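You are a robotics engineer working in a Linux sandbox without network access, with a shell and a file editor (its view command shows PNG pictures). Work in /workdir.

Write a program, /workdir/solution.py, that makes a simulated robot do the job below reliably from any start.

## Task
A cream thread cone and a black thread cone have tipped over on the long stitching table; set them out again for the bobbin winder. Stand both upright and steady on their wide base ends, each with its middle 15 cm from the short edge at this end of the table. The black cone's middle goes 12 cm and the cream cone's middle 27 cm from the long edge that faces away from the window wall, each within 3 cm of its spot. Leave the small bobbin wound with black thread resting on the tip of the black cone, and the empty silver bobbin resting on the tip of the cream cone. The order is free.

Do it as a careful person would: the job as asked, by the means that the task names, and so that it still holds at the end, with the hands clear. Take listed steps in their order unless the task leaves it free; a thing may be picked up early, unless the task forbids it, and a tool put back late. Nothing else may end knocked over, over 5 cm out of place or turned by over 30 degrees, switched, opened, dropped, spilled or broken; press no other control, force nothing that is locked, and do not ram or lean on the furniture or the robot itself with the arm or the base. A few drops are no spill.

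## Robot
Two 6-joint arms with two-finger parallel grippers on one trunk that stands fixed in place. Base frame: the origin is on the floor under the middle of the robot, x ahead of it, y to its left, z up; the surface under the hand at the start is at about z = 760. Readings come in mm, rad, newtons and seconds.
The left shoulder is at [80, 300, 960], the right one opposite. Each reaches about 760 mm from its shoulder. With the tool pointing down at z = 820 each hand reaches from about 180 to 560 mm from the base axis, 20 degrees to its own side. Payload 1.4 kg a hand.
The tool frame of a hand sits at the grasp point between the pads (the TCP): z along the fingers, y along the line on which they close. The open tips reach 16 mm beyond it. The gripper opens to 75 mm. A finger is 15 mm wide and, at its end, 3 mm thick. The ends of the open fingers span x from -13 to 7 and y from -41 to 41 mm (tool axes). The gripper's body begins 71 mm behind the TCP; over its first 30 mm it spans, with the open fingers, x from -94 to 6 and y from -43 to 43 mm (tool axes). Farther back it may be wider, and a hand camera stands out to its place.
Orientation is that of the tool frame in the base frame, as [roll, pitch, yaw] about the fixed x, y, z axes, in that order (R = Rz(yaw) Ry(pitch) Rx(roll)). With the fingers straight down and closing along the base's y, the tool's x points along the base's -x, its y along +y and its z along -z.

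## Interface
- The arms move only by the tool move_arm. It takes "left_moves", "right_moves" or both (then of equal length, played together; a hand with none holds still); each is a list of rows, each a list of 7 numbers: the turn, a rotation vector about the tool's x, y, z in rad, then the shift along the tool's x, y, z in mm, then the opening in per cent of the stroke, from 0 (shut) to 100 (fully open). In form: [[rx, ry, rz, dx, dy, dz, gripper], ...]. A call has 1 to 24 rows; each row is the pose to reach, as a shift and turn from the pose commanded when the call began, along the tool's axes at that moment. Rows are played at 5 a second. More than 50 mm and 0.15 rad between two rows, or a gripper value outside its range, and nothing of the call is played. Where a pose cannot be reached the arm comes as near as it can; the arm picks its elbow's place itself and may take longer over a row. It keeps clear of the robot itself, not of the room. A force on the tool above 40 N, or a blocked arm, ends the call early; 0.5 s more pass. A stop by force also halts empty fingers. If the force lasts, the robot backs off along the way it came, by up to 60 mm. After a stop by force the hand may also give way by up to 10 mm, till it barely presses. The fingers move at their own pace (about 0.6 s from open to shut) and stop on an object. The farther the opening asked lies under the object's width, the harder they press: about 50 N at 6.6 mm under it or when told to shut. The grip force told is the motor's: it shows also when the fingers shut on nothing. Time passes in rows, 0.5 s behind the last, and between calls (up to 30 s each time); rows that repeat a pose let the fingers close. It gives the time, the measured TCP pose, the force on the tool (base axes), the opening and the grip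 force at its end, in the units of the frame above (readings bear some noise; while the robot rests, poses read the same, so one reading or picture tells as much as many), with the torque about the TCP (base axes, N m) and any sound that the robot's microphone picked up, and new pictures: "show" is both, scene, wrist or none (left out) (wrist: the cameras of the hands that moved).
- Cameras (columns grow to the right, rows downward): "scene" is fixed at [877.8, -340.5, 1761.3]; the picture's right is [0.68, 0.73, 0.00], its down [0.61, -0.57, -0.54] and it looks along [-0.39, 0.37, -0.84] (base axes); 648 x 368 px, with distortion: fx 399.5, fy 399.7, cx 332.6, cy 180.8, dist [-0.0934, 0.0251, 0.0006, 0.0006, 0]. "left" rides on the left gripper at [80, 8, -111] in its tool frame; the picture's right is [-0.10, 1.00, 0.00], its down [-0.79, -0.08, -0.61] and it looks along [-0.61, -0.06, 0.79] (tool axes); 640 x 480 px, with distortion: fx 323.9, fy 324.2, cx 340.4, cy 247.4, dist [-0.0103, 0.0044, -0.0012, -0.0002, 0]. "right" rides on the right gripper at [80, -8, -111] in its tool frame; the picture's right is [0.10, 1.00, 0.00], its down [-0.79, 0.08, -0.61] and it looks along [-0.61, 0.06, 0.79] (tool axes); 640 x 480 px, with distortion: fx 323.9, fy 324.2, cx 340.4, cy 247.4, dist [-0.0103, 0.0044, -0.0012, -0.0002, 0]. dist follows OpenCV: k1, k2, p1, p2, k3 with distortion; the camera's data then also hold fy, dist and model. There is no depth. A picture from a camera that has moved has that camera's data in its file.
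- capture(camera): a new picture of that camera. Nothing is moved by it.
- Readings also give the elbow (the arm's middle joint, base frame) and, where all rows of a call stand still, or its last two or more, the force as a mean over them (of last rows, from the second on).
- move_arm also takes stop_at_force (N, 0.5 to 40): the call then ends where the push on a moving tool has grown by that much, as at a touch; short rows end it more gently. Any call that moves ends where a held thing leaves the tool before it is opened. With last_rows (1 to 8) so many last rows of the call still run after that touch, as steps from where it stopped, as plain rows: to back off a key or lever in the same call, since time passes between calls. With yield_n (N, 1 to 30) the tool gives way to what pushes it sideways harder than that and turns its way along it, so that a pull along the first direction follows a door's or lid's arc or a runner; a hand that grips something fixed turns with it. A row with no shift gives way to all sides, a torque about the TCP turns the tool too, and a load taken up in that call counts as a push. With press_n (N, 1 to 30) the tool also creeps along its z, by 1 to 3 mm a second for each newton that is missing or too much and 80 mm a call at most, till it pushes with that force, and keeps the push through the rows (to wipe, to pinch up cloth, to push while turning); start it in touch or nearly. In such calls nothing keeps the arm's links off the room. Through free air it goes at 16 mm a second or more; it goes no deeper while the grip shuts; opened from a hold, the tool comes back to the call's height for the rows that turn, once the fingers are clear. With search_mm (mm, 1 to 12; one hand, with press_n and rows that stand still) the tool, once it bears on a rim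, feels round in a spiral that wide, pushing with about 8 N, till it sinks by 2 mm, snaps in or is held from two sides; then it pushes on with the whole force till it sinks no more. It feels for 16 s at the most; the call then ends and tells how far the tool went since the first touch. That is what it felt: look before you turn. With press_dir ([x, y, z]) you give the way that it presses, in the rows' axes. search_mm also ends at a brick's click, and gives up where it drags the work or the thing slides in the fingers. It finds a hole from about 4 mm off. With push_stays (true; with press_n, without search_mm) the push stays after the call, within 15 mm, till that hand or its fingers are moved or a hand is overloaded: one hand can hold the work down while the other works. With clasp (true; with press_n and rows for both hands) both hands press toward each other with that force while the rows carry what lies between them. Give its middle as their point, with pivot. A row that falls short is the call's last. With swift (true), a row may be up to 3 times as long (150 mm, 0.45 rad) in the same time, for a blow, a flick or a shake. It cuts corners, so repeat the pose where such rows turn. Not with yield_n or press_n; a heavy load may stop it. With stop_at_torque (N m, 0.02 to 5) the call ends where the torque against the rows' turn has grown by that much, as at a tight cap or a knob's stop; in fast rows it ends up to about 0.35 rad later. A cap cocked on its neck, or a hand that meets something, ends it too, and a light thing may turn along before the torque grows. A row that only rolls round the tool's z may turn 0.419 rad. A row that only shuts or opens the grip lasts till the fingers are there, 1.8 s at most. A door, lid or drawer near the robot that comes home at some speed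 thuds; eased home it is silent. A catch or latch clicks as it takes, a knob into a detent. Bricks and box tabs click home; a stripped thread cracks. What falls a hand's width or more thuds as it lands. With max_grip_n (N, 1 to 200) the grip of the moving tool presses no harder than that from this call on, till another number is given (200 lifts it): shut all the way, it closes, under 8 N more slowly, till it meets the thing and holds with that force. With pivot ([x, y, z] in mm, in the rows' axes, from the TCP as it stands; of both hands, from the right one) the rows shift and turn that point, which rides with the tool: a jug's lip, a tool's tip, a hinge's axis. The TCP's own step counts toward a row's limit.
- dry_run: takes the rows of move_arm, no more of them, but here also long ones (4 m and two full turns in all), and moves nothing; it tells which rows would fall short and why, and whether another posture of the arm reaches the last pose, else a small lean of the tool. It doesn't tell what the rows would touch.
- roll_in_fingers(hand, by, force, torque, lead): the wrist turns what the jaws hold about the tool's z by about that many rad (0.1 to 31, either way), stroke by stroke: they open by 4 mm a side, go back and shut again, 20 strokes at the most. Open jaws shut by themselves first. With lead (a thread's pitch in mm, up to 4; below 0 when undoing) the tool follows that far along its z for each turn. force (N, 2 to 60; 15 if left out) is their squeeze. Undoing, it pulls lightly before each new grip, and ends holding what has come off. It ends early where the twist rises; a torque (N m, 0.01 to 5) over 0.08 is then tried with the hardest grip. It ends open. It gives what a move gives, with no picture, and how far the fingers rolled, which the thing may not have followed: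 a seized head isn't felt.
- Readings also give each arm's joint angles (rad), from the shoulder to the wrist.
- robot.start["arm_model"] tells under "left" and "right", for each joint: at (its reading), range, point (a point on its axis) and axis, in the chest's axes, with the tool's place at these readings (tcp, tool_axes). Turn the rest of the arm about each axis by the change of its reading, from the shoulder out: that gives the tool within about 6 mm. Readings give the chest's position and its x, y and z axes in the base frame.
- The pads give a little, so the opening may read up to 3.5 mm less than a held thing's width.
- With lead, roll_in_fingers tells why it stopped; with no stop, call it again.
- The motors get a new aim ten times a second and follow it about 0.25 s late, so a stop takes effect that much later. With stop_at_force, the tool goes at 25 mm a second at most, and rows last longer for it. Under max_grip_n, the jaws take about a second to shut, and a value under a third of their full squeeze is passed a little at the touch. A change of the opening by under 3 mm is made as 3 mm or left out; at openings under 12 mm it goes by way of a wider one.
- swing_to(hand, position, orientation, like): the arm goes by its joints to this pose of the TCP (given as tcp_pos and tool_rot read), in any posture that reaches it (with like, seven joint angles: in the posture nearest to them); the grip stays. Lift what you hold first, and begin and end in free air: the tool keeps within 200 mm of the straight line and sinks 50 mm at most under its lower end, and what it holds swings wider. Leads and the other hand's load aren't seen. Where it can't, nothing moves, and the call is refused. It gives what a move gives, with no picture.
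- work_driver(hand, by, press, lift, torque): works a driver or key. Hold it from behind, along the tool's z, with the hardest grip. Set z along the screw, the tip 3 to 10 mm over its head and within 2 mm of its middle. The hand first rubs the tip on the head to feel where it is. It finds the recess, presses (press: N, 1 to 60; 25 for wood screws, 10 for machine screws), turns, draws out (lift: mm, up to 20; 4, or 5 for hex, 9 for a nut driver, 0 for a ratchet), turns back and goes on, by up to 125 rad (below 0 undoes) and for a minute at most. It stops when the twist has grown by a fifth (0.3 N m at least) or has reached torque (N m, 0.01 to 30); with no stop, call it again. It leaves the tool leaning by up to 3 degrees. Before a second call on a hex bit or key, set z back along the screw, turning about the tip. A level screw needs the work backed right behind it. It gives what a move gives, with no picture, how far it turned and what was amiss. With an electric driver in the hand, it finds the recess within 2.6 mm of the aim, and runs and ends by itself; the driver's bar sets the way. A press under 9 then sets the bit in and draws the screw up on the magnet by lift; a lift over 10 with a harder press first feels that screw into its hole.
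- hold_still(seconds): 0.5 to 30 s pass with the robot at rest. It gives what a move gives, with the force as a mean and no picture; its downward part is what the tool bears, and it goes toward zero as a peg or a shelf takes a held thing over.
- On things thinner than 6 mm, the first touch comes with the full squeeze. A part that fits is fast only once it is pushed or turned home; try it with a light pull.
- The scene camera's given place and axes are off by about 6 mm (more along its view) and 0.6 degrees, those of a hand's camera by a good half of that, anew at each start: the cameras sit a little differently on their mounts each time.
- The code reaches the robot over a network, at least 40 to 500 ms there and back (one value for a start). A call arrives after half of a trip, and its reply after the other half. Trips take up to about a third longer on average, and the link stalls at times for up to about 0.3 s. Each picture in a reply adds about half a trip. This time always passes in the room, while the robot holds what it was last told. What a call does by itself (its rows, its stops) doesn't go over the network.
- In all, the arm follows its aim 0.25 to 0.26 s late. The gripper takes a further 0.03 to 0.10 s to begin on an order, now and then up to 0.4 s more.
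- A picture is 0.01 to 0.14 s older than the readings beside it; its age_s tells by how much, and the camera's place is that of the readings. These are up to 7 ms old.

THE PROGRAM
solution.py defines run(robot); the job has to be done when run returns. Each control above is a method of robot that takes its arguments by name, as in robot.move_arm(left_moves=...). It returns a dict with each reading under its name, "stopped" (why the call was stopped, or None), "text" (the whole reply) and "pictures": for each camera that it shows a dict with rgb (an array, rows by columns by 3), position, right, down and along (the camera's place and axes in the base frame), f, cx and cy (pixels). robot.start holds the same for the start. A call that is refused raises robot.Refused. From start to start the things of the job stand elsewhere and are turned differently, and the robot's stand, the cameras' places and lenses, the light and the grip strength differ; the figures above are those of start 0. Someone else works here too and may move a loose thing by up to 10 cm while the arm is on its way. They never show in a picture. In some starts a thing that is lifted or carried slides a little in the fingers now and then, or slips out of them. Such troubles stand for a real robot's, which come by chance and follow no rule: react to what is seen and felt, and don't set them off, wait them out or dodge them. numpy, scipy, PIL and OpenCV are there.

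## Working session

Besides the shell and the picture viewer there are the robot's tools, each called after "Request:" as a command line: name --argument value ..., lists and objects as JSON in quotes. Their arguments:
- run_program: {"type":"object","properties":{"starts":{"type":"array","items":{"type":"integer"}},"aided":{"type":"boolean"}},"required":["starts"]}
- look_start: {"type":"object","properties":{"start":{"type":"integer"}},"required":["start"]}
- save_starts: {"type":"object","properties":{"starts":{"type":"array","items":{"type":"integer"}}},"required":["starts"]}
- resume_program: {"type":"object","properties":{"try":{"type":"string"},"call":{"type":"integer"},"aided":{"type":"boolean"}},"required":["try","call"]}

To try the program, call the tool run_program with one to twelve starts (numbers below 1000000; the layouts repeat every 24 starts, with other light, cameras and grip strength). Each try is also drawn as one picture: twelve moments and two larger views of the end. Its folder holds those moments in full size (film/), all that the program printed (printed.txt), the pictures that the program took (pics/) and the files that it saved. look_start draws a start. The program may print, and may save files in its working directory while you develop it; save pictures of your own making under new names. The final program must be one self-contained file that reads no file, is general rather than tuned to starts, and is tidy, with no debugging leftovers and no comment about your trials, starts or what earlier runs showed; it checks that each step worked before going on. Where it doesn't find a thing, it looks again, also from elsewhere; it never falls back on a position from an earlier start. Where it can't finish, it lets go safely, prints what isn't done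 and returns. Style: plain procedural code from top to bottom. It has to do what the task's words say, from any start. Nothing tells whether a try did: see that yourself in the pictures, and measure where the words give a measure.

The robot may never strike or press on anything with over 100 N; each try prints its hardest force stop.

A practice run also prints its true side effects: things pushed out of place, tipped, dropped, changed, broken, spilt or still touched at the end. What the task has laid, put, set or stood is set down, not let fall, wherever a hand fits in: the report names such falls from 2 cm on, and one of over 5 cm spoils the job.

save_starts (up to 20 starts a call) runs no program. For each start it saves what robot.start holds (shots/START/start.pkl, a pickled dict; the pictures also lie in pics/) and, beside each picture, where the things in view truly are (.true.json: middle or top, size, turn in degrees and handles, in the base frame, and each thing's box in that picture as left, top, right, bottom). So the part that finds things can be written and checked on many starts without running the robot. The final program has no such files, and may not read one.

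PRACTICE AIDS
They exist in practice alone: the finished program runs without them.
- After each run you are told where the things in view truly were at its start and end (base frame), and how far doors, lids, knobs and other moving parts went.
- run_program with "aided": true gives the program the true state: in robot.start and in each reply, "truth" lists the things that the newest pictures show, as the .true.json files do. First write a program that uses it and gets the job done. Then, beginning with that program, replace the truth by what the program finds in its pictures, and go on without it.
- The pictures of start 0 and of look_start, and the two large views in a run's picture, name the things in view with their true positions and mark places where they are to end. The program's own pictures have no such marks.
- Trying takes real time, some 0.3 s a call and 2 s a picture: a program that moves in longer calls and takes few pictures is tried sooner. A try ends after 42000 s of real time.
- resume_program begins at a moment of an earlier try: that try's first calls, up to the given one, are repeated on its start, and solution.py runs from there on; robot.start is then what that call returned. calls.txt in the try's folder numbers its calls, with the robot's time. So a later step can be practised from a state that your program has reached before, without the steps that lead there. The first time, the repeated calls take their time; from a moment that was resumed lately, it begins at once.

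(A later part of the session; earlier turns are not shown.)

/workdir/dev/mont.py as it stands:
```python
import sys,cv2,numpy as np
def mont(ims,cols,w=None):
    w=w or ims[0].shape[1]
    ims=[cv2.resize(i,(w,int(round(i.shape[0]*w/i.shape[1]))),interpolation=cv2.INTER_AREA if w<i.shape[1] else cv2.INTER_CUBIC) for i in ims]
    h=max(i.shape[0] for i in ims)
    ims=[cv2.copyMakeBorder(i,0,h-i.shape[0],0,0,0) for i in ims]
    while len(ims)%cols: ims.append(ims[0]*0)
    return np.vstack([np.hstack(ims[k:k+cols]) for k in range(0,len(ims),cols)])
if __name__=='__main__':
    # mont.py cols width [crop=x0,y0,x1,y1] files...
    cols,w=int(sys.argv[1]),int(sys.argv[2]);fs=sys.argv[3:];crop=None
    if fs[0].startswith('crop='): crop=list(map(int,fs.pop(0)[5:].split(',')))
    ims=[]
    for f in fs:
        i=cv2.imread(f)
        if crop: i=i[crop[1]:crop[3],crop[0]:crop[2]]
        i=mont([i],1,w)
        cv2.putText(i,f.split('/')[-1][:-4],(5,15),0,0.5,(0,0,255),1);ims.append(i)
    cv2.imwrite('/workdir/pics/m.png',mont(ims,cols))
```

View /workdir/pics/m.png

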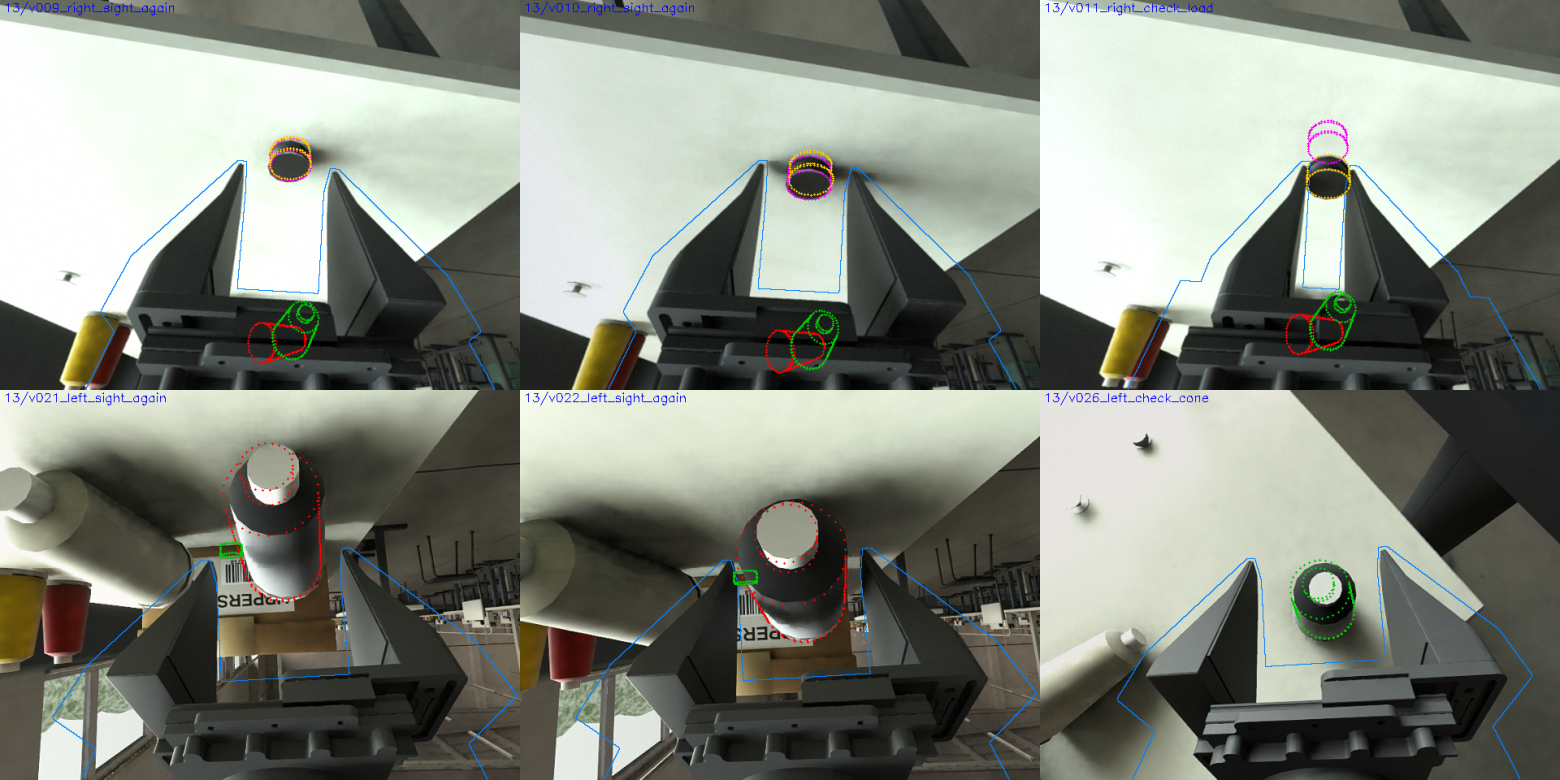

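```bash
cd /workdir/dev; wc -l p*.py dbg.py off.py; cat p0_head.py p1_motion.py
```

```text
   56 p0_head.py
  343 p1_motion.py
  285 p2_vision.py
  278 p3_find.py
  386 p4_job.py
   95 dbg.py
   41 off.py
 1484 total
"""Stand two tipped thread cones on their spots and rest a bobbin on the tip of each.

Lengths are in mm and angles in rad, in the robot's base frame unless said otherwise.
"""
from itertools import product
from types import SimpleNamespace

import cv2
import numpy as np
from scipy import ndimage
from scipy.spatial.distance import cdist
from scipy.spatial.transform import Rotation

UP = np.array([0.0, 0.0, 1.0])
TABLE_Z = 760.0
TABLE_WIDTH = 600.0

# Places on the table: distance from the short edge, distance from the long edge away from the window.
SPOTS = {"black": (150.0, 120.0), "cream": (150.0, 270.0)}
RAIL_POST = (100.0, 557.0)
RAIL_HEIGHT = 450.0
CONE_OF = {"wound": "black", "empty": "cream"}
TITLES = {"black": "black cone", "cream": "cream cone", "wound": "wound bobbin", "empty": "empty bobbin"}

# Outlines of the round things: (height above the middle, radius), from the foot to the top.
CONE = np.array([(-62.5, 32.7), (-57.5, 32.2), (45.5, 22.2), (51.5, 10.8), (62.5, 10.8)])
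BOBBINS = {
    "wound": np.array([(-5.5, 11.85), (5.5, 11.85)]),
    "empty": np.array([(-6.0, 12.9), (-4.8, 12.9), (-4.8, 4.0), (4.8, 4.0), (4.8, 12.9), (6.0, 12.9)]),
}
LYING_TILT = np.radians(96.0)
LYING_HEIGHT = 27.0
BOBBIN_IN_TOOL = np.array([1.0, 0.0, 11.0])
BETWEEN_BOBBINS = 23.9  # held, the wound bobbin reads narrower than this and the empty one wider

# The least share of an outline that has to lie on a picture's edges.
CONE_MATCH = 0.42
BOBBIN_MATCH = 0.42
SCENE_MATCH = 0.33
LOOKING_SIDES = (0.1, -0.6, 0.7)
MOST_ATTEMPTS = 8

SIDE = {"left": 1.0, "right": -1.0}
OTHER_HAND = {"left": "right", "right": "left"}
STROKE = 75.0
JOINT_LOW = np.array([-1.6, -0.9, 0.42, -1.48, -1.3, -1.98])
JOINT_HIGH = np.array([1.6, 2.0, 2.85, 1.48, 1.3, 1.98])
JOINT_FRICTION = np.array([0.004, 0.011, 0.009, 0.005, 0.007, 0.005])

# A round thing has a shape, a centre and an axis; one that was fitted to a picture also has a score and a merit.
Thing = SimpleNamespace


class Setback(Exception):
    """A step did not work; the robot has to look again before it goes on."""


# ---------------------------------------------------------------- geometry of the arms

def unit(v):
    return v / np.maximum(np.linalg.norm(v, axis=-1, keepdims=True), 1e-9)


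def level_distance(a, b):
    return np.linalg.norm((a - b)[..., :2], axis=-1)


def turn(axis, angle):
    """The rotation about the x, y or z axis."""
    i, j = {"x": (1, 2), "y": (2, 0), "z": (0, 1)}[axis]
    matrix = np.eye(3)
    matrix[i, i] = matrix[j, j] = np.cos(angle)
    matrix[j, i] = np.sin(angle)
    matrix[i, j] = -matrix[j, i]
    return matrix


def tool_axes(heading, lean):
    """Fingers down, their tips leaning towards the heading; the jaws close along a level line."""
    return turn("z", heading) @ turn("y", np.pi - lean)


def heading_of(axes):
    return np.arctan2(-axes[0, 1], axes[1, 1])


def arm_foot(hand):
    return np.array([60.0, 300.0 * SIDE[hand], 960.0])


def bearing(hand, place):
    return np.arctan2(place[1] - arm_foot(hand)[1], place[0] - arm_foot(hand)[0])


def arm_points(hand, q):
    """Shoulder, elbow, end of the forearm, wrist motor and TCP, and the tool's axes, at these joint angles."""
    swing = turn("z", q[0])
    pitch = swing @ turn("y", q[1] + q[2] + q[3])
    axes = pitch @ turn("x", q[4]) @ turn("z", q[5])
    shoulder = arm_foot(hand) + swing @ [20.0, 0.0, 0.0]
    elbow = shoulder + swing @ turn("y", q[1]) @ [0.0, 0.0, 264.0]
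    forearm = elbow + swing @ turn("y", q[1] + q[2]) @ [-60.0, 0.0, 245.0]
    wrist = forearm + pitch @ [0.0, 0.0, 74.0]
    return shoulder, elbow, forearm, wrist + pitch @ [-55.0, 0.0, 0.0], wrist + axes @ [44.0, 0.0, 166.3], axes


def pose_at(hand, q):
    return arm_points(hand, q)[-2:]


def joints_for(hand, place, axes):
    """Joint angles for a pose of the tool; a pose that is too far gives the stretched arm."""
    wrist = place - axes @ [44.0, 0.0, 166.3] - arm_foot(hand)
    swing = np.arctan2(wrist[1], wrist[0])
    rest = turn("z", -swing) @ axes
    pitch = np.arctan2(rest[0, 2], rest[2, 2]) % (2 * np.pi)
    out = np.hypot(wrist[0], wrist[1]) - 20.0 - 74.0 * np.sin(pitch)
    up = wrist[2] - 74.0 * np.cos(pitch)
    upper, fore = 264.0, np.hypot(60.0, 245.0)
    bend = np.arccos(np.clip((out ** 2 + up ** 2 - upper ** 2 - fore ** 2) / (2 * upper * fore), -1, 1))
    shoulder = np.arctan2(out, up) - np.arctan2(fore * np.sin(bend), upper + fore * np.cos(bend))
    elbow = bend + np.arctan2(60.0, 245.0)
    return np.array([swing, shoulder, elbow, pitch - shoulder - elbow,
                     -np.arcsin(np.clip(rest[1, 2], -1, 1)), np.arctan2(rest[1, 0], rest[1, 1])])


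def in_range(q, spare=0.0):
    return bool(np.all(q >= JOINT_LOW + spare) and np.all(q <= JOINT_HIGH - spare))


# ---------------------------------------------------------------- clearance; every body is a set of balls (x, y, z, r)

FINGER_BALLS = np.array([(4, 1.5, 13, 3), (-6, 1.5, 13, 3), (1, 3, -4, 6), (-14, 3, -4, 6), (-4, 8, -27, 11),
                         (-28, 8, -29, 11), (-9, 14, -54, 16), (-44, 14, -58, 16), (-78, 14, -64, 16)])
HAND_BALLS = np.array([(-20, 22, -86, 27), (-20, -22, -86, 27), (-68, 22, -86, 27), (-68, -22, -86, 27),
                       (-44, 0, -125, 34), (-44, 0, -166, 36), (10, 0, -111, 12), (45, 0, -111, 14),
                       (84, 0, -114, 23)])


def balls(centres, radius):
    centres = np.atleast_2d(centres)
    return np.column_stack([centres, np.broadcast_to(radius, len(centres))])


def thing_balls(thing):
    if thing.shape is CONE:
        return balls(thing.centre + np.outer([-50, -25, 5, 32, 53], thing.axis), [34, 30, 27, 24, 13])
    return balls(thing.centre - 6.0 * thing.axis, 14.0)


def hand_balls(place, axes, opening):
    finger = FINGER_BALLS + [0, opening / 2, 0, 0]
    parts = np.vstack([finger, finger * [1, -1, 1, 1], HAND_BALLS])
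    return balls(place + parts[:, :3] @ axes.T, parts[:, 3])


def arm_balls(hand, q, opening):
    shoulder, elbow, forearm, motor, place, axes = arm_points(hand, q)
    links = np.vstack([np.linspace(shoulder, elbow, 6), np.linspace(elbow, forearm, 8)[1:], motor])
    return np.vstack([hand_balls(place, axes, opening), balls(links, 42.0)])


def gap(some, others):
    if len(others) == 0:
        return np.inf
    return (cdist(some[:, :3], others[:, :3]) - some[:, 3:] - others[:, 3]).min()


def placed(thing, place, axes):
    """A thing given in the tool's frame, as it lies in the base frame."""
    return Thing(shape=thing.shape, centre=place + axes @ thing.centre, axis=axes @ thing.axis)


def in_tool(thing, place, axes):
    return placed(thing, -axes.T @ place, axes.T)


def lowest(thing):
    slope = np.hypot(thing.axis[0], thing.axis[1])
    return thing.centre[2] + np.min(thing.shape[:, 0] * thing.axis[2] - thing.shape[:, 1] * slope)


def on_table(job, along, across, height=0.0):
    return job.corner + np.stack(np.broadcast_arrays(along, across, height), -1) @ job.table_axes


def table_margin(job, places):
    """How far inside the table's edges these places lie."""
    along, across, _ = np.moveaxis((places - job.corner) @ job.table_axes.T, -1, 0)
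    return np.minimum(along, np.minimum(across, TABLE_WIDTH - across))


def spot(job, name):
    """Where the middle of this cone is to stand."""
    return on_table(job, *SPOTS[name], CONE[-1, 0])


def stands(thing):
    return thing.axis[2] > 0.9


def seat_on(cone):
    """Where the middle of a bobbin is when it rests on this cone's tip."""
    return cone.centre + (CONE[-1, 0] + 5.8) * cone.axis


def obstacles(job, hand, but=()):
    """All that this arm has to keep off: the other arm at its rest, the clutter and the things of the job."""
    other = OTHER_HAND[hand]
    parts = [arm_balls(other, joints_for(other, *rest_pose(job, other)), STROKE), *job.clutter.values()]
    return np.vstack(parts + [thing_balls(thing) for name, thing in job.things.items() if name not in but])


def clearance(job, hand, q, opening, around, load=None):
    """The least distance of the arm and its load from the rail, the table and the balls around."""
    body = arm_balls(hand, q, opening)
    fingers, links = 2 * len(FINGER_BALLS), 2 * len(FINGER_BALLS) + len(HAND_BALLS)
    over_table = np.min(body[fingers:, 2] - body[fingers:, 3]) - TABLE_Z
    if load is not None:
        around_load = gap(thing_balls(placed(load, *pose_at(hand, q))), np.vstack([around, job.rail]))
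        over_table = min(over_table, around_load)
    return min(over_table, gap(body, around), gap(body[:links], job.rail), gap(body[links:], job.rail) - 22.0)


def room_at(job, hand, places, axes, opening, around, load=None):
    """The least clearance with the tool at these places; -inf where the arm does not reach."""
    postures = [joints_for(hand, place, axes) for place in places]
    if not all(in_range(q, 0.04) for q in postures):
        return -np.inf
    return min(clearance(job, hand, q, opening, around, load) for q in postures)


def effort(job, hand, place, axes):
    """A cost for going to a pose from the present one."""
    return 0.3 * np.abs(joints_for(hand, place, axes) - joints_for(hand, *job.aim[hand])).max()


# ---------------------------------------------------------------- moving

def read_pose(job, hand):
    return (np.array(job.reply[hand + "_tcp_pos"]),
            Rotation.from_euler("xyz", job.reply[hand + "_tool_rot"]).as_matrix())


def take_new_aim(job, hand):
    """After a call that ended early the commanded pose is unknown: command the present one afresh."""
    place, axes = read_pose(job, hand)
    job.aim[hand] = (place, axes)
    try:
        job.reply = job.robot.swing_to(hand=hand, position=place.tolist(), orientation=job.reply[hand + "_tool_rot"],
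                                       like=job.reply[hand + "_joint angles"])
    except job.robot.Refused:
        job.reply = job.robot.hold_still(seconds=0.5)


def follow(job, hand, poses, pace=30.0, **options):
    """Move the tool through these poses, by at most pace mm a row."""
    steps = [job.aim[hand]]
    for place, axes in poses:
        start, start_axes = steps[-1]
        spin = Rotation.from_matrix(start_axes.T @ axes).as_rotvec()
        count = int(max(np.linalg.norm(place - start) / pace, np.linalg.norm(spin) / 0.13)) + 1
        steps += [(start + (place - start) * share, start_axes @ Rotation.from_rotvec(spin * share).as_matrix())
                  for share in np.arange(1, count + 1) / count]
    for first in range(1, len(steps), 24):
        start, start_axes = job.aim[hand]
        part = steps[first:first + 24]
        rows = [np.r_[Rotation.from_matrix(start_axes.T @ axes).as_rotvec(), start_axes.T @ (place - start),
                      100.0 * job.opening[hand] / STROKE].tolist() for place, axes in part]
        job.reply = job.robot.move_arm(**{hand + "_moves": rows}, **options)
        job.aim[hand] = part[-1]
        if job.reply["stopped"] or "out of reach" in job.reply["text"]:
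            reason = job.reply["stopped"] or "out of reach"
            take_new_aim(job, hand)
            raise Setback(f"the {hand} arm stopped: {reason}")


def against_friction(hand, q_from, q_to, lead=JOINT_FRICTION):
    """The command that brings the sticky joints from one posture right up to another."""
    return pose_at(hand, q_to + lead * np.clip((q_to - q_from) / 0.003, -1, 1))


def glide(job, hand, place, axes, pace=12.0, within=None):
    """A straight move; with `within` it is corrected till the reading is that near."""
    goal = joints_for(hand, place, axes)
    if not in_range(goal, -0.035):
        raise Setback(f"the {hand} arm does not reach")
    q = joints_for(hand, *read_pose(job, hand))
    follow(job, hand, [against_friction(hand, q, goal)], pace)
    for _ in range(4):
        if within is None or np.linalg.norm(read_pose(job, hand)[0] - place) < within:
            break
        q = joints_for(hand, *read_pose(job, hand))
        strain = (joints_for(hand, *job.aim[hand]) - q) * np.sign(goal - q)
        lead = np.clip(strain, 0.4 * JOINT_FRICTION, 2.0 * JOINT_FRICTION)
        follow(job, hand, [against_friction(hand, q, goal, lead)], pace)


def height_over_table(job, hand, q):
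    place, axes = pose_at(hand, q)
    body = hand_balls(place, axes, job.opening[hand])
    low = np.min(body[:, 2] - body[:, 3])
    if job.load[hand] is not None:
        low = min(low, lowest(placed(job.load[hand], place, axes)))
    return low - TABLE_Z


def route(job, hand, start, goal, around):
    """Postures from start to goal that keep clear, no higher over the table than is needed."""
    def room(q):
        return clearance(job, hand, q, job.opening[hand], around, job.load[hand])

    def at_height(q, height):
        for _ in range(3):
            radius = np.linalg.norm((pose_at(hand, q)[0] - arm_foot(hand))[:2])
            q = q - np.array([0, 1, 0, 0, 0, 0]) * (height - height_over_table(job, hand, q)) / radius
        return q

    def between(a, b):
        length = np.linalg.norm(pose_at(hand, a)[0] - pose_at(hand, b)[0])
        return list(np.linspace(a, b, int(max(length / 24.0, np.abs(a - b).max() / 0.11)) + 2)[1:])

    wanted = min(22.0, room(start) - 2.0, room(goal) - 2.0)
    ends = [height_over_table(job, hand, q) for q in (start, goal)]
    drawn_in = (start + goal) / 2 + [0, -0.4, 0.4, 0, 0, 0]
    tried = []
    for vias in ([start, goal], [start, np.clip(drawn_in, JOINT_LOW, JOINT_HIGH), goal]):
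        line = [start] + [q for a, b in zip(vias, vias[1:]) for q in between(a, b)]
        for level in (0.0, 45.0, 85.0, 120.0, 160.0, 200.0):
            heights = np.maximum(np.linspace(*ends, len(line)), level)
            middle = [at_height(q, height) for q, height in zip(line, heights)]
            path = between(start, middle[0])[:-1] + middle + between(middle[-1], goal)
            least = min(room(q) if in_range(q, -0.05) else -np.inf for q in path)
            if least >= wanted:
                return path
            tried.append((least, path))
    least, path = max(tried, key=lambda entry: entry[0])
    if least < min(wanted, 6.0) - 2.0:
        raise Setback(f"no clear way for the {hand} arm")
    return path


def travel(job, hand, place, axes, but=()):
    """Bring the tool to a pose in free air, round or over what is in the way."""
    goal = joints_for(hand, place, axes)
    if not in_range(goal):
        raise Setback(f"the {hand} arm does not reach")
    start = np.clip(joints_for(hand, *job.aim[hand]), JOINT_LOW - 0.04, JOINT_HIGH + 0.04)
    path = route(job, hand, start, goal, obstacles(job, hand, but))
    last = against_friction(hand, path[max(len(path) - 4, 0)], goal)
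    follow(job, hand, [pose_at(hand, q) for q in path[:-1]] + [last], pace=40.0)


def set_fingers(job, hand, opening, **options):
    job.opening[hand] = opening
    follow(job, hand, [job.aim[hand]] * 2, **options)


def relax(job, hand):
    """Command the pose that the tool has, so that it neither presses nor springs when it lets go."""
    follow(job, hand, [read_pose(job, hand)])


def touch_down(job, hand, place, axes):
    """Lower the tool to a pose and a little beyond; the soft arm stays behind where it touches."""
    for depth in (7.0, 14.0, 22.0):
        glide(job, hand, place - depth * UP, axes, pace=6.0)
        if read_pose(job, hand)[0][2] > place[2] - depth + 3.5:
            return
    raise Setback("nothing was there to bear on")


def rise(job, hand, height):
    """Go straight up, as far towards this height as the arm reaches."""
    place, axes = read_pose(job, hand)
    while height > 5.0 and not in_range(joints_for(hand, place + height * UP, axes), -0.03):
        height -= 5.0
    glide(job, hand, place + height * UP, axes)


def rest_pose(job, hand):
    """Drawn back out of the scene camera's view of the table."""
    return job.rest[hand], tool_axes(bearing(hand, job.rest[hand]), 0.0)


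def park(job, hand, shift=np.zeros(3)):
    place, axes = rest_pose(job, hand)
    if np.linalg.norm(job.aim[hand][0] - place - shift) > 20.0:
        travel(job, hand, place + shift, axes)


def park_both(job):
    for hand in SIDE:
        park(job, hand)


def make_way(job, hand):
    """One arm works at a time."""
    park(job, OTHER_HAND[hand])
```

```bash
cd /workdir/dev; cat p2_vision.py
```

```text
# ---------------------------------------------------------------- pictures

FINGER_CORNERS = np.array([(7, 0, 16), (7, 3, 16), (-9, 0, 16), (-17, 0, 0), (7, 0, -71), (7, 30, -52), (7, 30, -71),
                           (-94, 0, -66), (-94, 30, -66)])
BODY_CORNERS = np.array([(x, y, z) for x in (7, -94) for y in (-48, 48) for z in (-62, -101)])
FINGER_END = np.array([(6, 0.5, 16), (6, 3.2, 16), (6, 7.6, -10), (-4.2, 0.5, 16), (-20.3, 0, 0)])
EDGE_BINS = 12


def project(view, points):
    """Pixel columns and rows of points; those behind the camera land far outside the picture."""
    seen = (points - view.position) @ view.axes.T
    depth = np.maximum(seen[..., 2], 1e-3)
    x, y = np.clip(seen[..., 0] / depth, -3, 3), np.clip(seen[..., 1] / depth, -3, 3)
    k1, k2, p1, p2, k3 = view.dist
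    r2 = np.minimum(x * x + y * y, 2.0)
    radial = 1 + r2 * (k1 + r2 * (k2 + r2 * k3))
    bent = np.stack([x * radial + 2 * p1 * x * y + p2 * (r2 + 2 * x * x),
                     y * radial + 2 * p2 * x * y + p1 * (r2 + 2 * y * y)], -1)
    return view.middle + view.focal * bent


def pixels_per_mm(view, points):
    return view.focal[0] / np.maximum((points - view.position) @ view.axes[2], 1.0)


def in_picture(view, pixels, border=2):
    return np.all((pixels >= border) & (pixels < np.array(view.rgb.shape[1::-1]) - 1 - border), axis=-1)


def sample(image, pixels):
    """Values of an image between its pixels."""
    if image.ndim == 3:
        return np.stack([sample(image[..., k], pixels) for k in range(image.shape[2])], -1)
    return ndimage.map_coordinates(image, [pixels[..., 1], pixels[..., 0]], output=float, order=1, mode="nearest")


def cover(view, bodies):
    """Mark the parts of a picture that these balls hide."""
    for ball in bodies:
        sight = ball[:3] - view.position
        if sight @ view.axes[2] > ball[3]:
            across = unit(np.cross(sight, view.axes[1]))
            angles = np.linspace(0, 2 * np.pi, 16, endpoint=False)[:, None]
            rim = ball[:3] + ball[3] * (np.cos(angles) * across + np.sin(angles) * np.cross(unit(sight), across))
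            cv2.fillConvexPoly(view.hidden, np.round(project(view, rim)).astype(np.int32), 1)


def sharp_edges(rgb):
    """The gradient at sharp edges, in units of the picture's grain; soft shadows are left out."""
    def gradient(sigma):
        smooth = cv2.GaussianBlur(rgb.astype(np.float32), (0, 0), sigma)
        return np.stack([cv2.Scharr(smooth, -1, 1, 0), cv2.Scharr(smooth, -1, 0, 1)], -1) / 32.0

    def brightness_and_tint(g):
        return np.stack([g.mean(2), (g[:, :, 1] - g[:, :, 2]) / 2, (g[:, :, 1] - g[:, :, 0]) / 2], 2)

    fine, coarse = brightness_and_tint(gradient(0.8)), brightness_and_tint(gradient(2.6))
    size = np.linalg.norm(fine, axis=-1) + 1e-6
    sharp = np.clip(size - np.sum(fine * coarse, -1) / size, 0, size)
    bright = rgb.mean(2) > 0.6 * np.percentile(rgb, 90)
    grain = 0.6 + 1.5 * np.median(size[bright], axis=0)
    edges = fine * (sharp / size / grain)[..., None]
    best = np.argmax(sharp / grain, axis=2)[..., None, None]
    return np.take_along_axis(edges, best, 2)[:, :, 0]


def make_view(picture):
    rgb = np.asarray(picture["rgb"])
    return SimpleNamespace(
        rgb=rgb, edges=sharp_edges(rgb), hidden=np.zeros(rgb.shape[:2], np.uint8), hand=None,
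        position=np.array(picture["position"], float), dist=picture.get("dist", np.zeros(5)),
        axes=np.array([picture["right"], picture["down"], picture["along"]], float),
        focal=np.array([picture["f"], picture.get("fy", picture["f"])]),
        middle=np.array([picture["cx"], picture["cy"]]))


def mount_error(view, place, axes, opening):
    """How far a hand's camera sits from its given place, as the fingertips in its picture tell; else None."""
    grey = view.rgb.mean(2).astype(np.float32)
    slopes, misses = [], []
    for side in (1, -1):
        corners = place + ((FINGER_END + [0, opening / 2, 0]) * [1, side, 1]) @ axes.T
        pixels = project(view, corners)
        left, top = np.round(pixels[0]).astype(int) - [16, 8]
        wedge = np.full((256, 256), 255, np.uint8)
        cv2.fillConvexPoly(wedge, cv2.convexHull(((pixels - [left, top] + 0.5) * 8).astype(np.int32)), 0)
        wedge = cv2.resize(wedge.astype(np.float32), (32, 32), interpolation=cv2.INTER_AREA)
        likeness = cv2.matchTemplate(grey[top - 30:top + 62, left - 30:left + 62],
                                     cv2.GaussianBlur(wedge, (0, 0), 0.7), cv2.TM_CCOEFF_NORMED)
        _, best, _, where = cv2.minMaxLoc(cv2.resize(likeness, None, fx=5, fy=5, interpolation=cv2.INTER_CUBIC))
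        if best < 0.9:
            return None
        slopes.append((project(view, corners[0] - axes.T) - pixels[0]).T)
        misses.append((np.array(where) - 2) / 5 - 30)
    error, residue = np.linalg.lstsq(np.vstack(slopes), np.hstack(misses), rcond=None)[:2]
    return error if residue[0] < 5.0 else None


def look(job, camera):
    """A new picture, in which what the robot and the rail hide is marked."""
    view = make_view(job.robot.capture(camera=camera)["pictures"][camera])
    if camera == "scene":
        view.position = view.position + job.scene_shift
    for hand in SIDE:
        place, axes = read_pose(job, hand)
        opening = job.reply[hand + "_opening"]
        if hand == camera:
            error = mount_error(view, place, axes, opening) if job.load[hand] is None else None
            job.mount_errors[hand] += [] if error is None else [error]
            view.position = view.position + axes @ np.median(job.mount_errors[hand] or [np.zeros(3)], axis=0)
            view.hand = place
            finger = FINGER_CORNERS + [0, opening / 2, 0]
            for corners in (finger, finger * [1, -1, 1], BODY_CORNERS):
                pixels = np.round(project(view, place + corners @ axes.T)).astype(np.int32)
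                cv2.fillConvexPoly(view.hidden, cv2.convexHull(pixels), 1)
        else:
            cover(view, arm_balls(hand, joints_for(hand, place, axes), opening))
    cover(view, job.rail - [0, 0, 0, 8])
    view.hidden = cv2.dilate(view.hidden, np.ones((5, 5), np.uint8))
    return view


# ---------------------------------------------------------------- fitting round things to the edges in a picture

def outline(view, thing):
    """Points on the visible rims and sides of a round thing, and the direction of the edge at each."""
    heights, radii = thing.shape.T
    spacing = radii.max() / 6.5
    sight = view.position - thing.centre
    towards = unit(sight - (sight @ thing.axis) * thing.axis)
    frame = np.array([towards, np.cross(thing.axis, towards), thing.axis])
    eye = frame @ sight
    face_out, face_up = np.r_[0, np.diff(heights), 0], np.r_[-1, -np.diff(radii), 1]
    points, tangents = [], []
    for k, (height, radius) in enumerate(thing.shape):
        angles = np.linspace(0, 2 * np.pi, int(2 * np.pi * np.sqrt(radius * radii.max()) / spacing), endpoint=False)
        facing = [face_out[j] * (eye[0] * np.cos(angles) - radius) + face_up[j] * (eye[2] - height) > 0
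                  for j in (k, k + 1)]
        convex = face_out[k] * face_up[k + 1] > face_up[k] * face_out[k + 1]
        angles = angles[facing[0] | facing[1] if convex else facing[0] & facing[1]]
        points.append(np.column_stack([radius * np.cos(angles), radius * np.sin(angles), 0 * angles + height]))
        tangents.append(np.column_stack([-np.sin(angles), np.cos(angles), 0 * angles]))
        if face_out[k + 1] > 2 * spacing:
            graze = (radius - face_up[k + 1] * (eye[2] - height) / face_out[k + 1]) / max(eye[0], 1e-6)
            for side in (-1, 1) if abs(graze) < 1 else ():
                ends = np.column_stack([np.outer(radii[k:k + 2], [graze, side * np.sqrt(1 - graze ** 2)]),
                                        heights[k:k + 2]])
                line = np.linspace(*ends, int(1.5 * face_out[k + 1] / spacing) + 2)[1:-1]
                points.append(line)
                tangents.append(np.tile(unit(ends[1] - ends[0]), (len(line), 1)))
    points, tangents = np.vstack(points), np.vstack(tangents)
    cuts = np.linspace(heights[0], heights[-1], 20)[1:-1]
    cut_heights, cut_radii = np.r_[heights, cuts], np.r_[radii, np.interp(cuts, heights, radii)]
    rays = eye - points
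    share = (cut_heights - points[:, 2:]) / (rays[:, 2:] + 1e-9)
    off_axis = np.hypot(points[:, :1] + share * rays[:, :1], points[:, 1:2] + share * rays[:, 1:2])
    free = ~np.any((share > 1e-6) & (share < 1) & (off_axis < cut_radii - 0.15), axis=1)
    return thing.centre + points[free] @ frame, tangents[free] @ frame


def outline_in_picture(view, thing):
    points, tangents = outline(view, thing)
    pixels = project(view, points)
    along = unit(project(view, points + 0.2 * tangents) - pixels)
    return points, pixels, along[:, ::-1] * [1, -1]


def edge_match(edges, normals):
    """From 0 to 1: how clearly there is an edge across these normals."""
    size = np.linalg.norm(edges, axis=-1) + 1e-6
    return size ** 2 / (1 + size ** 2) * (np.sum(edges * normals, -1) / size) ** 8


def refine(view, start, guess, loose):
    """Shift and tilt a thing till its outline lies on the picture's edges, and score the match.

    loose tells how far it may be from the guess: shifts along and turns about x, y and z.
    """
    change = np.r_[start.centre - guess.centre, np.cross(guess.axis, start.axis)]
    thing = start
    first_reach = np.clip(0.13 * guess.shape[:, 1].max() * pixels_per_mm(view, guess.centre), 2.0, 8.0)
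    for reach in np.geomspace(first_reach, 1.3, 7):
        points, pixels, normals = outline_in_picture(view, thing)
        shown = in_picture(view, pixels) & (sample(view.hidden, pixels) == 0)
        if shown.sum() < 12:
            return Thing(shape=guess.shape, centre=guess.centre, axis=guess.axis, score=0.0, merit=-1.0)
        points, pixels, normals = points[shown], pixels[shown], normals[shown]
        offsets = np.arange(-np.ceil(2 * reach), np.ceil(2 * reach) + 1)
        edges = sample(view.edges, pixels[:, None] + offsets[:, None] * normals[:, None])
        across = np.abs(np.sum(edges * normals[:, None], -1))
        before, peak, after = across[:, :-2], across[:, 1:-1], across[:, 2:]
        places = offsets[1:-1] + 0.5 * (after - before) / np.maximum(2 * peak - before - after, 1e-6)
        match = edge_match(edges, normals[:, None])[:, 1:-1] * (peak >= before) * (peak > after)
        match *= np.exp(-0.5 * (places / reach) ** 2)
        best = np.arange(len(points)), match.argmax(1)
        miss, weight = np.where(match[best] > 0, places[best], 0.0), match[best]
        moves = np.array([np.broadcast_to(e, points.shape) for e in np.eye(3)]
                         + [np.cross(e, points - thing.centre) for e in np.eye(3)])
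        slopes = 1e3 * np.sum((project(view, points + 1e-3 * moves) - pixels) * normals, -1).T
        stiffness = 3.0 / np.square(loose)
        change = change + np.linalg.solve(slopes.T @ (weight[:, None] * slopes) + np.diag(stiffness),
                                          slopes.T @ (weight * miss) - stiffness * change)
        score = weight.sum() / max(shown.sum(), 0.75 * len(shown))
        thing = Thing(shape=guess.shape, centre=guess.centre + change[:3],
                                axis=Rotation.from_rotvec(change[3:]).apply(guess.axis),
                                score=score, merit=score - 0.01 * np.sum(np.square(change / loose)))
    return thing


def fit(view, guess, loose):
    """Refine from the guess, then again from jolted copies of the best fit, which escape a false hold."""
    best = refine(view, guess, guess, loose)
    size = guess.shape[:, 1].max()
    for count, jolt in enumerate(np.random.default_rng(0).normal(size=(14, 7))):
        if count >= 2 and best.score < 0.22:
            break
        sight = unit(best.centre - view.position)
        centre = best.centre + 0.07 * size * jolt[:3] + sight * jolt[3] * min(loose[2], 12.0)
        axis = Rotation.from_rotvec(jolt[4:] * np.minimum(loose[3:], 0.05)).apply(unit(best.axis + 0.3 * guess.axis))
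        again = refine(view, Thing(shape=guess.shape, centre=centre, axis=axis), guess, loose)
        best = max(best, again, key=lambda thing: thing.merit)
    return best


def edge_maps(view, reach):
    """For each direction, how near each pixel is to such an edge; the picture gets a blank frame."""
    angles = np.arange(EDGE_BINS) * np.pi / EDGE_BINS
    disc = cv2.getStructuringElement(cv2.MORPH_ELLIPSE, (2 * reach + 1, 2 * reach + 1))
    maps = [edge_match(view.edges, np.float32([np.cos(a), np.sin(a)])) * (view.hidden == 0) for a in angles]
    maps = np.array([cv2.GaussianBlur(cv2.dilate(m, disc), (0, 0), 0.6 * reach) for m in maps])
    return np.pad(maps - 0.8 * maps.mean(0), ((0, 0), (1, 1), (1, 1)))


def search(view, shape, centres, axes, step, count, loose=None):
    """The best fits of a shape among all these centres (step mm apart) and axes, the best first."""
    centres = centres[in_picture(view, project(view, centres), -30)
                      & ((centres - view.position) @ view.axes[2] > 70.0)]
    if len(centres) == 0:
        return []
    cell = max(40.0, 0.17 * np.linalg.norm(centres - view.position, axis=1).min())
    _, cell_of = np.unique(np.floor(centres / cell), axis=0, return_inverse=True)
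    maps, scores, best_axes = {}, np.full(len(centres), -1.0), np.zeros((len(centres), 3))
    for index in range(cell_of.max() + 1):
        members = np.flatnonzero(cell_of.ravel() == index)
        middle = centres[members].mean(0)
        reach = int(np.clip(round(0.55 * step * pixels_per_mm(view, middle)), 1, 5))
        if reach not in maps:
            maps[reach] = edge_maps(view, reach)
        shifts = project(view, centres[members]) - project(view, middle)
        for axis in axes:
            _, pixels, normals = outline_in_picture(view, Thing(shape=shape, centre=middle, axis=axis))
            bins = np.round(np.arctan2(normals[:, 1], normals[:, 0]) * EDGE_BINS / np.pi).astype(int) % EDGE_BINS
            columns = np.clip(pixels[:, 0] + shifts[:, :1] + 1.5, 0, view.rgb.shape[1] + 1).astype(int)
            rows = np.clip(pixels[:, 1] + shifts[:, 1:] + 1.5, 0, view.rgb.shape[0] + 1).astype(int)
            score = maps[reach][bins, rows, columns].mean(1)
            better = score > scores[members]
            scores[members[better]], best_axes[members[better]] = score[better], axis
    found = []
    while len(found) < count and scores.max() > 0.05:
        best = scores.argmax()
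        guess = Thing(shape=shape, centre=centres[best], axis=best_axes[best])
        found.append(fit(view, guess, looseness(view, guess.centre) if loose is None else loose))
        scores[np.linalg.norm(centres - centres[best], axis=1) < 0.6 * shape[:, 1].max()] = -1.0
    return sorted(found, key=lambda thing: -thing.merit)


def looseness(view, centre):
    """How far a thing that rests at a known height may seem shifted and turned; a hand's camera is less sure."""
    if view.hand is None:
        return np.array([15.0, 15.0, 1.5, 0.015, 0.015, 0.2])
    return np.array([15.0, 15.0, 4.0 + 0.03 * np.linalg.norm(centre - view.hand), 0.05, 0.05, 0.2])


def grid_round(centre, radius, step):
    line = np.arange(-(radius // step), radius // step + 1) * step
    x, y = (v.ravel() for v in np.meshgrid(line, line))
    return (centre + np.column_stack([x, y, 0 * x]))[np.hypot(x, y) <= radius]


def lying_axis(heading):
    """The axis of a lying cone whose base lies towards the heading, as seen from its tip."""
    return turn("z", heading) @ turn("y", -LYING_TILT) @ UP
```

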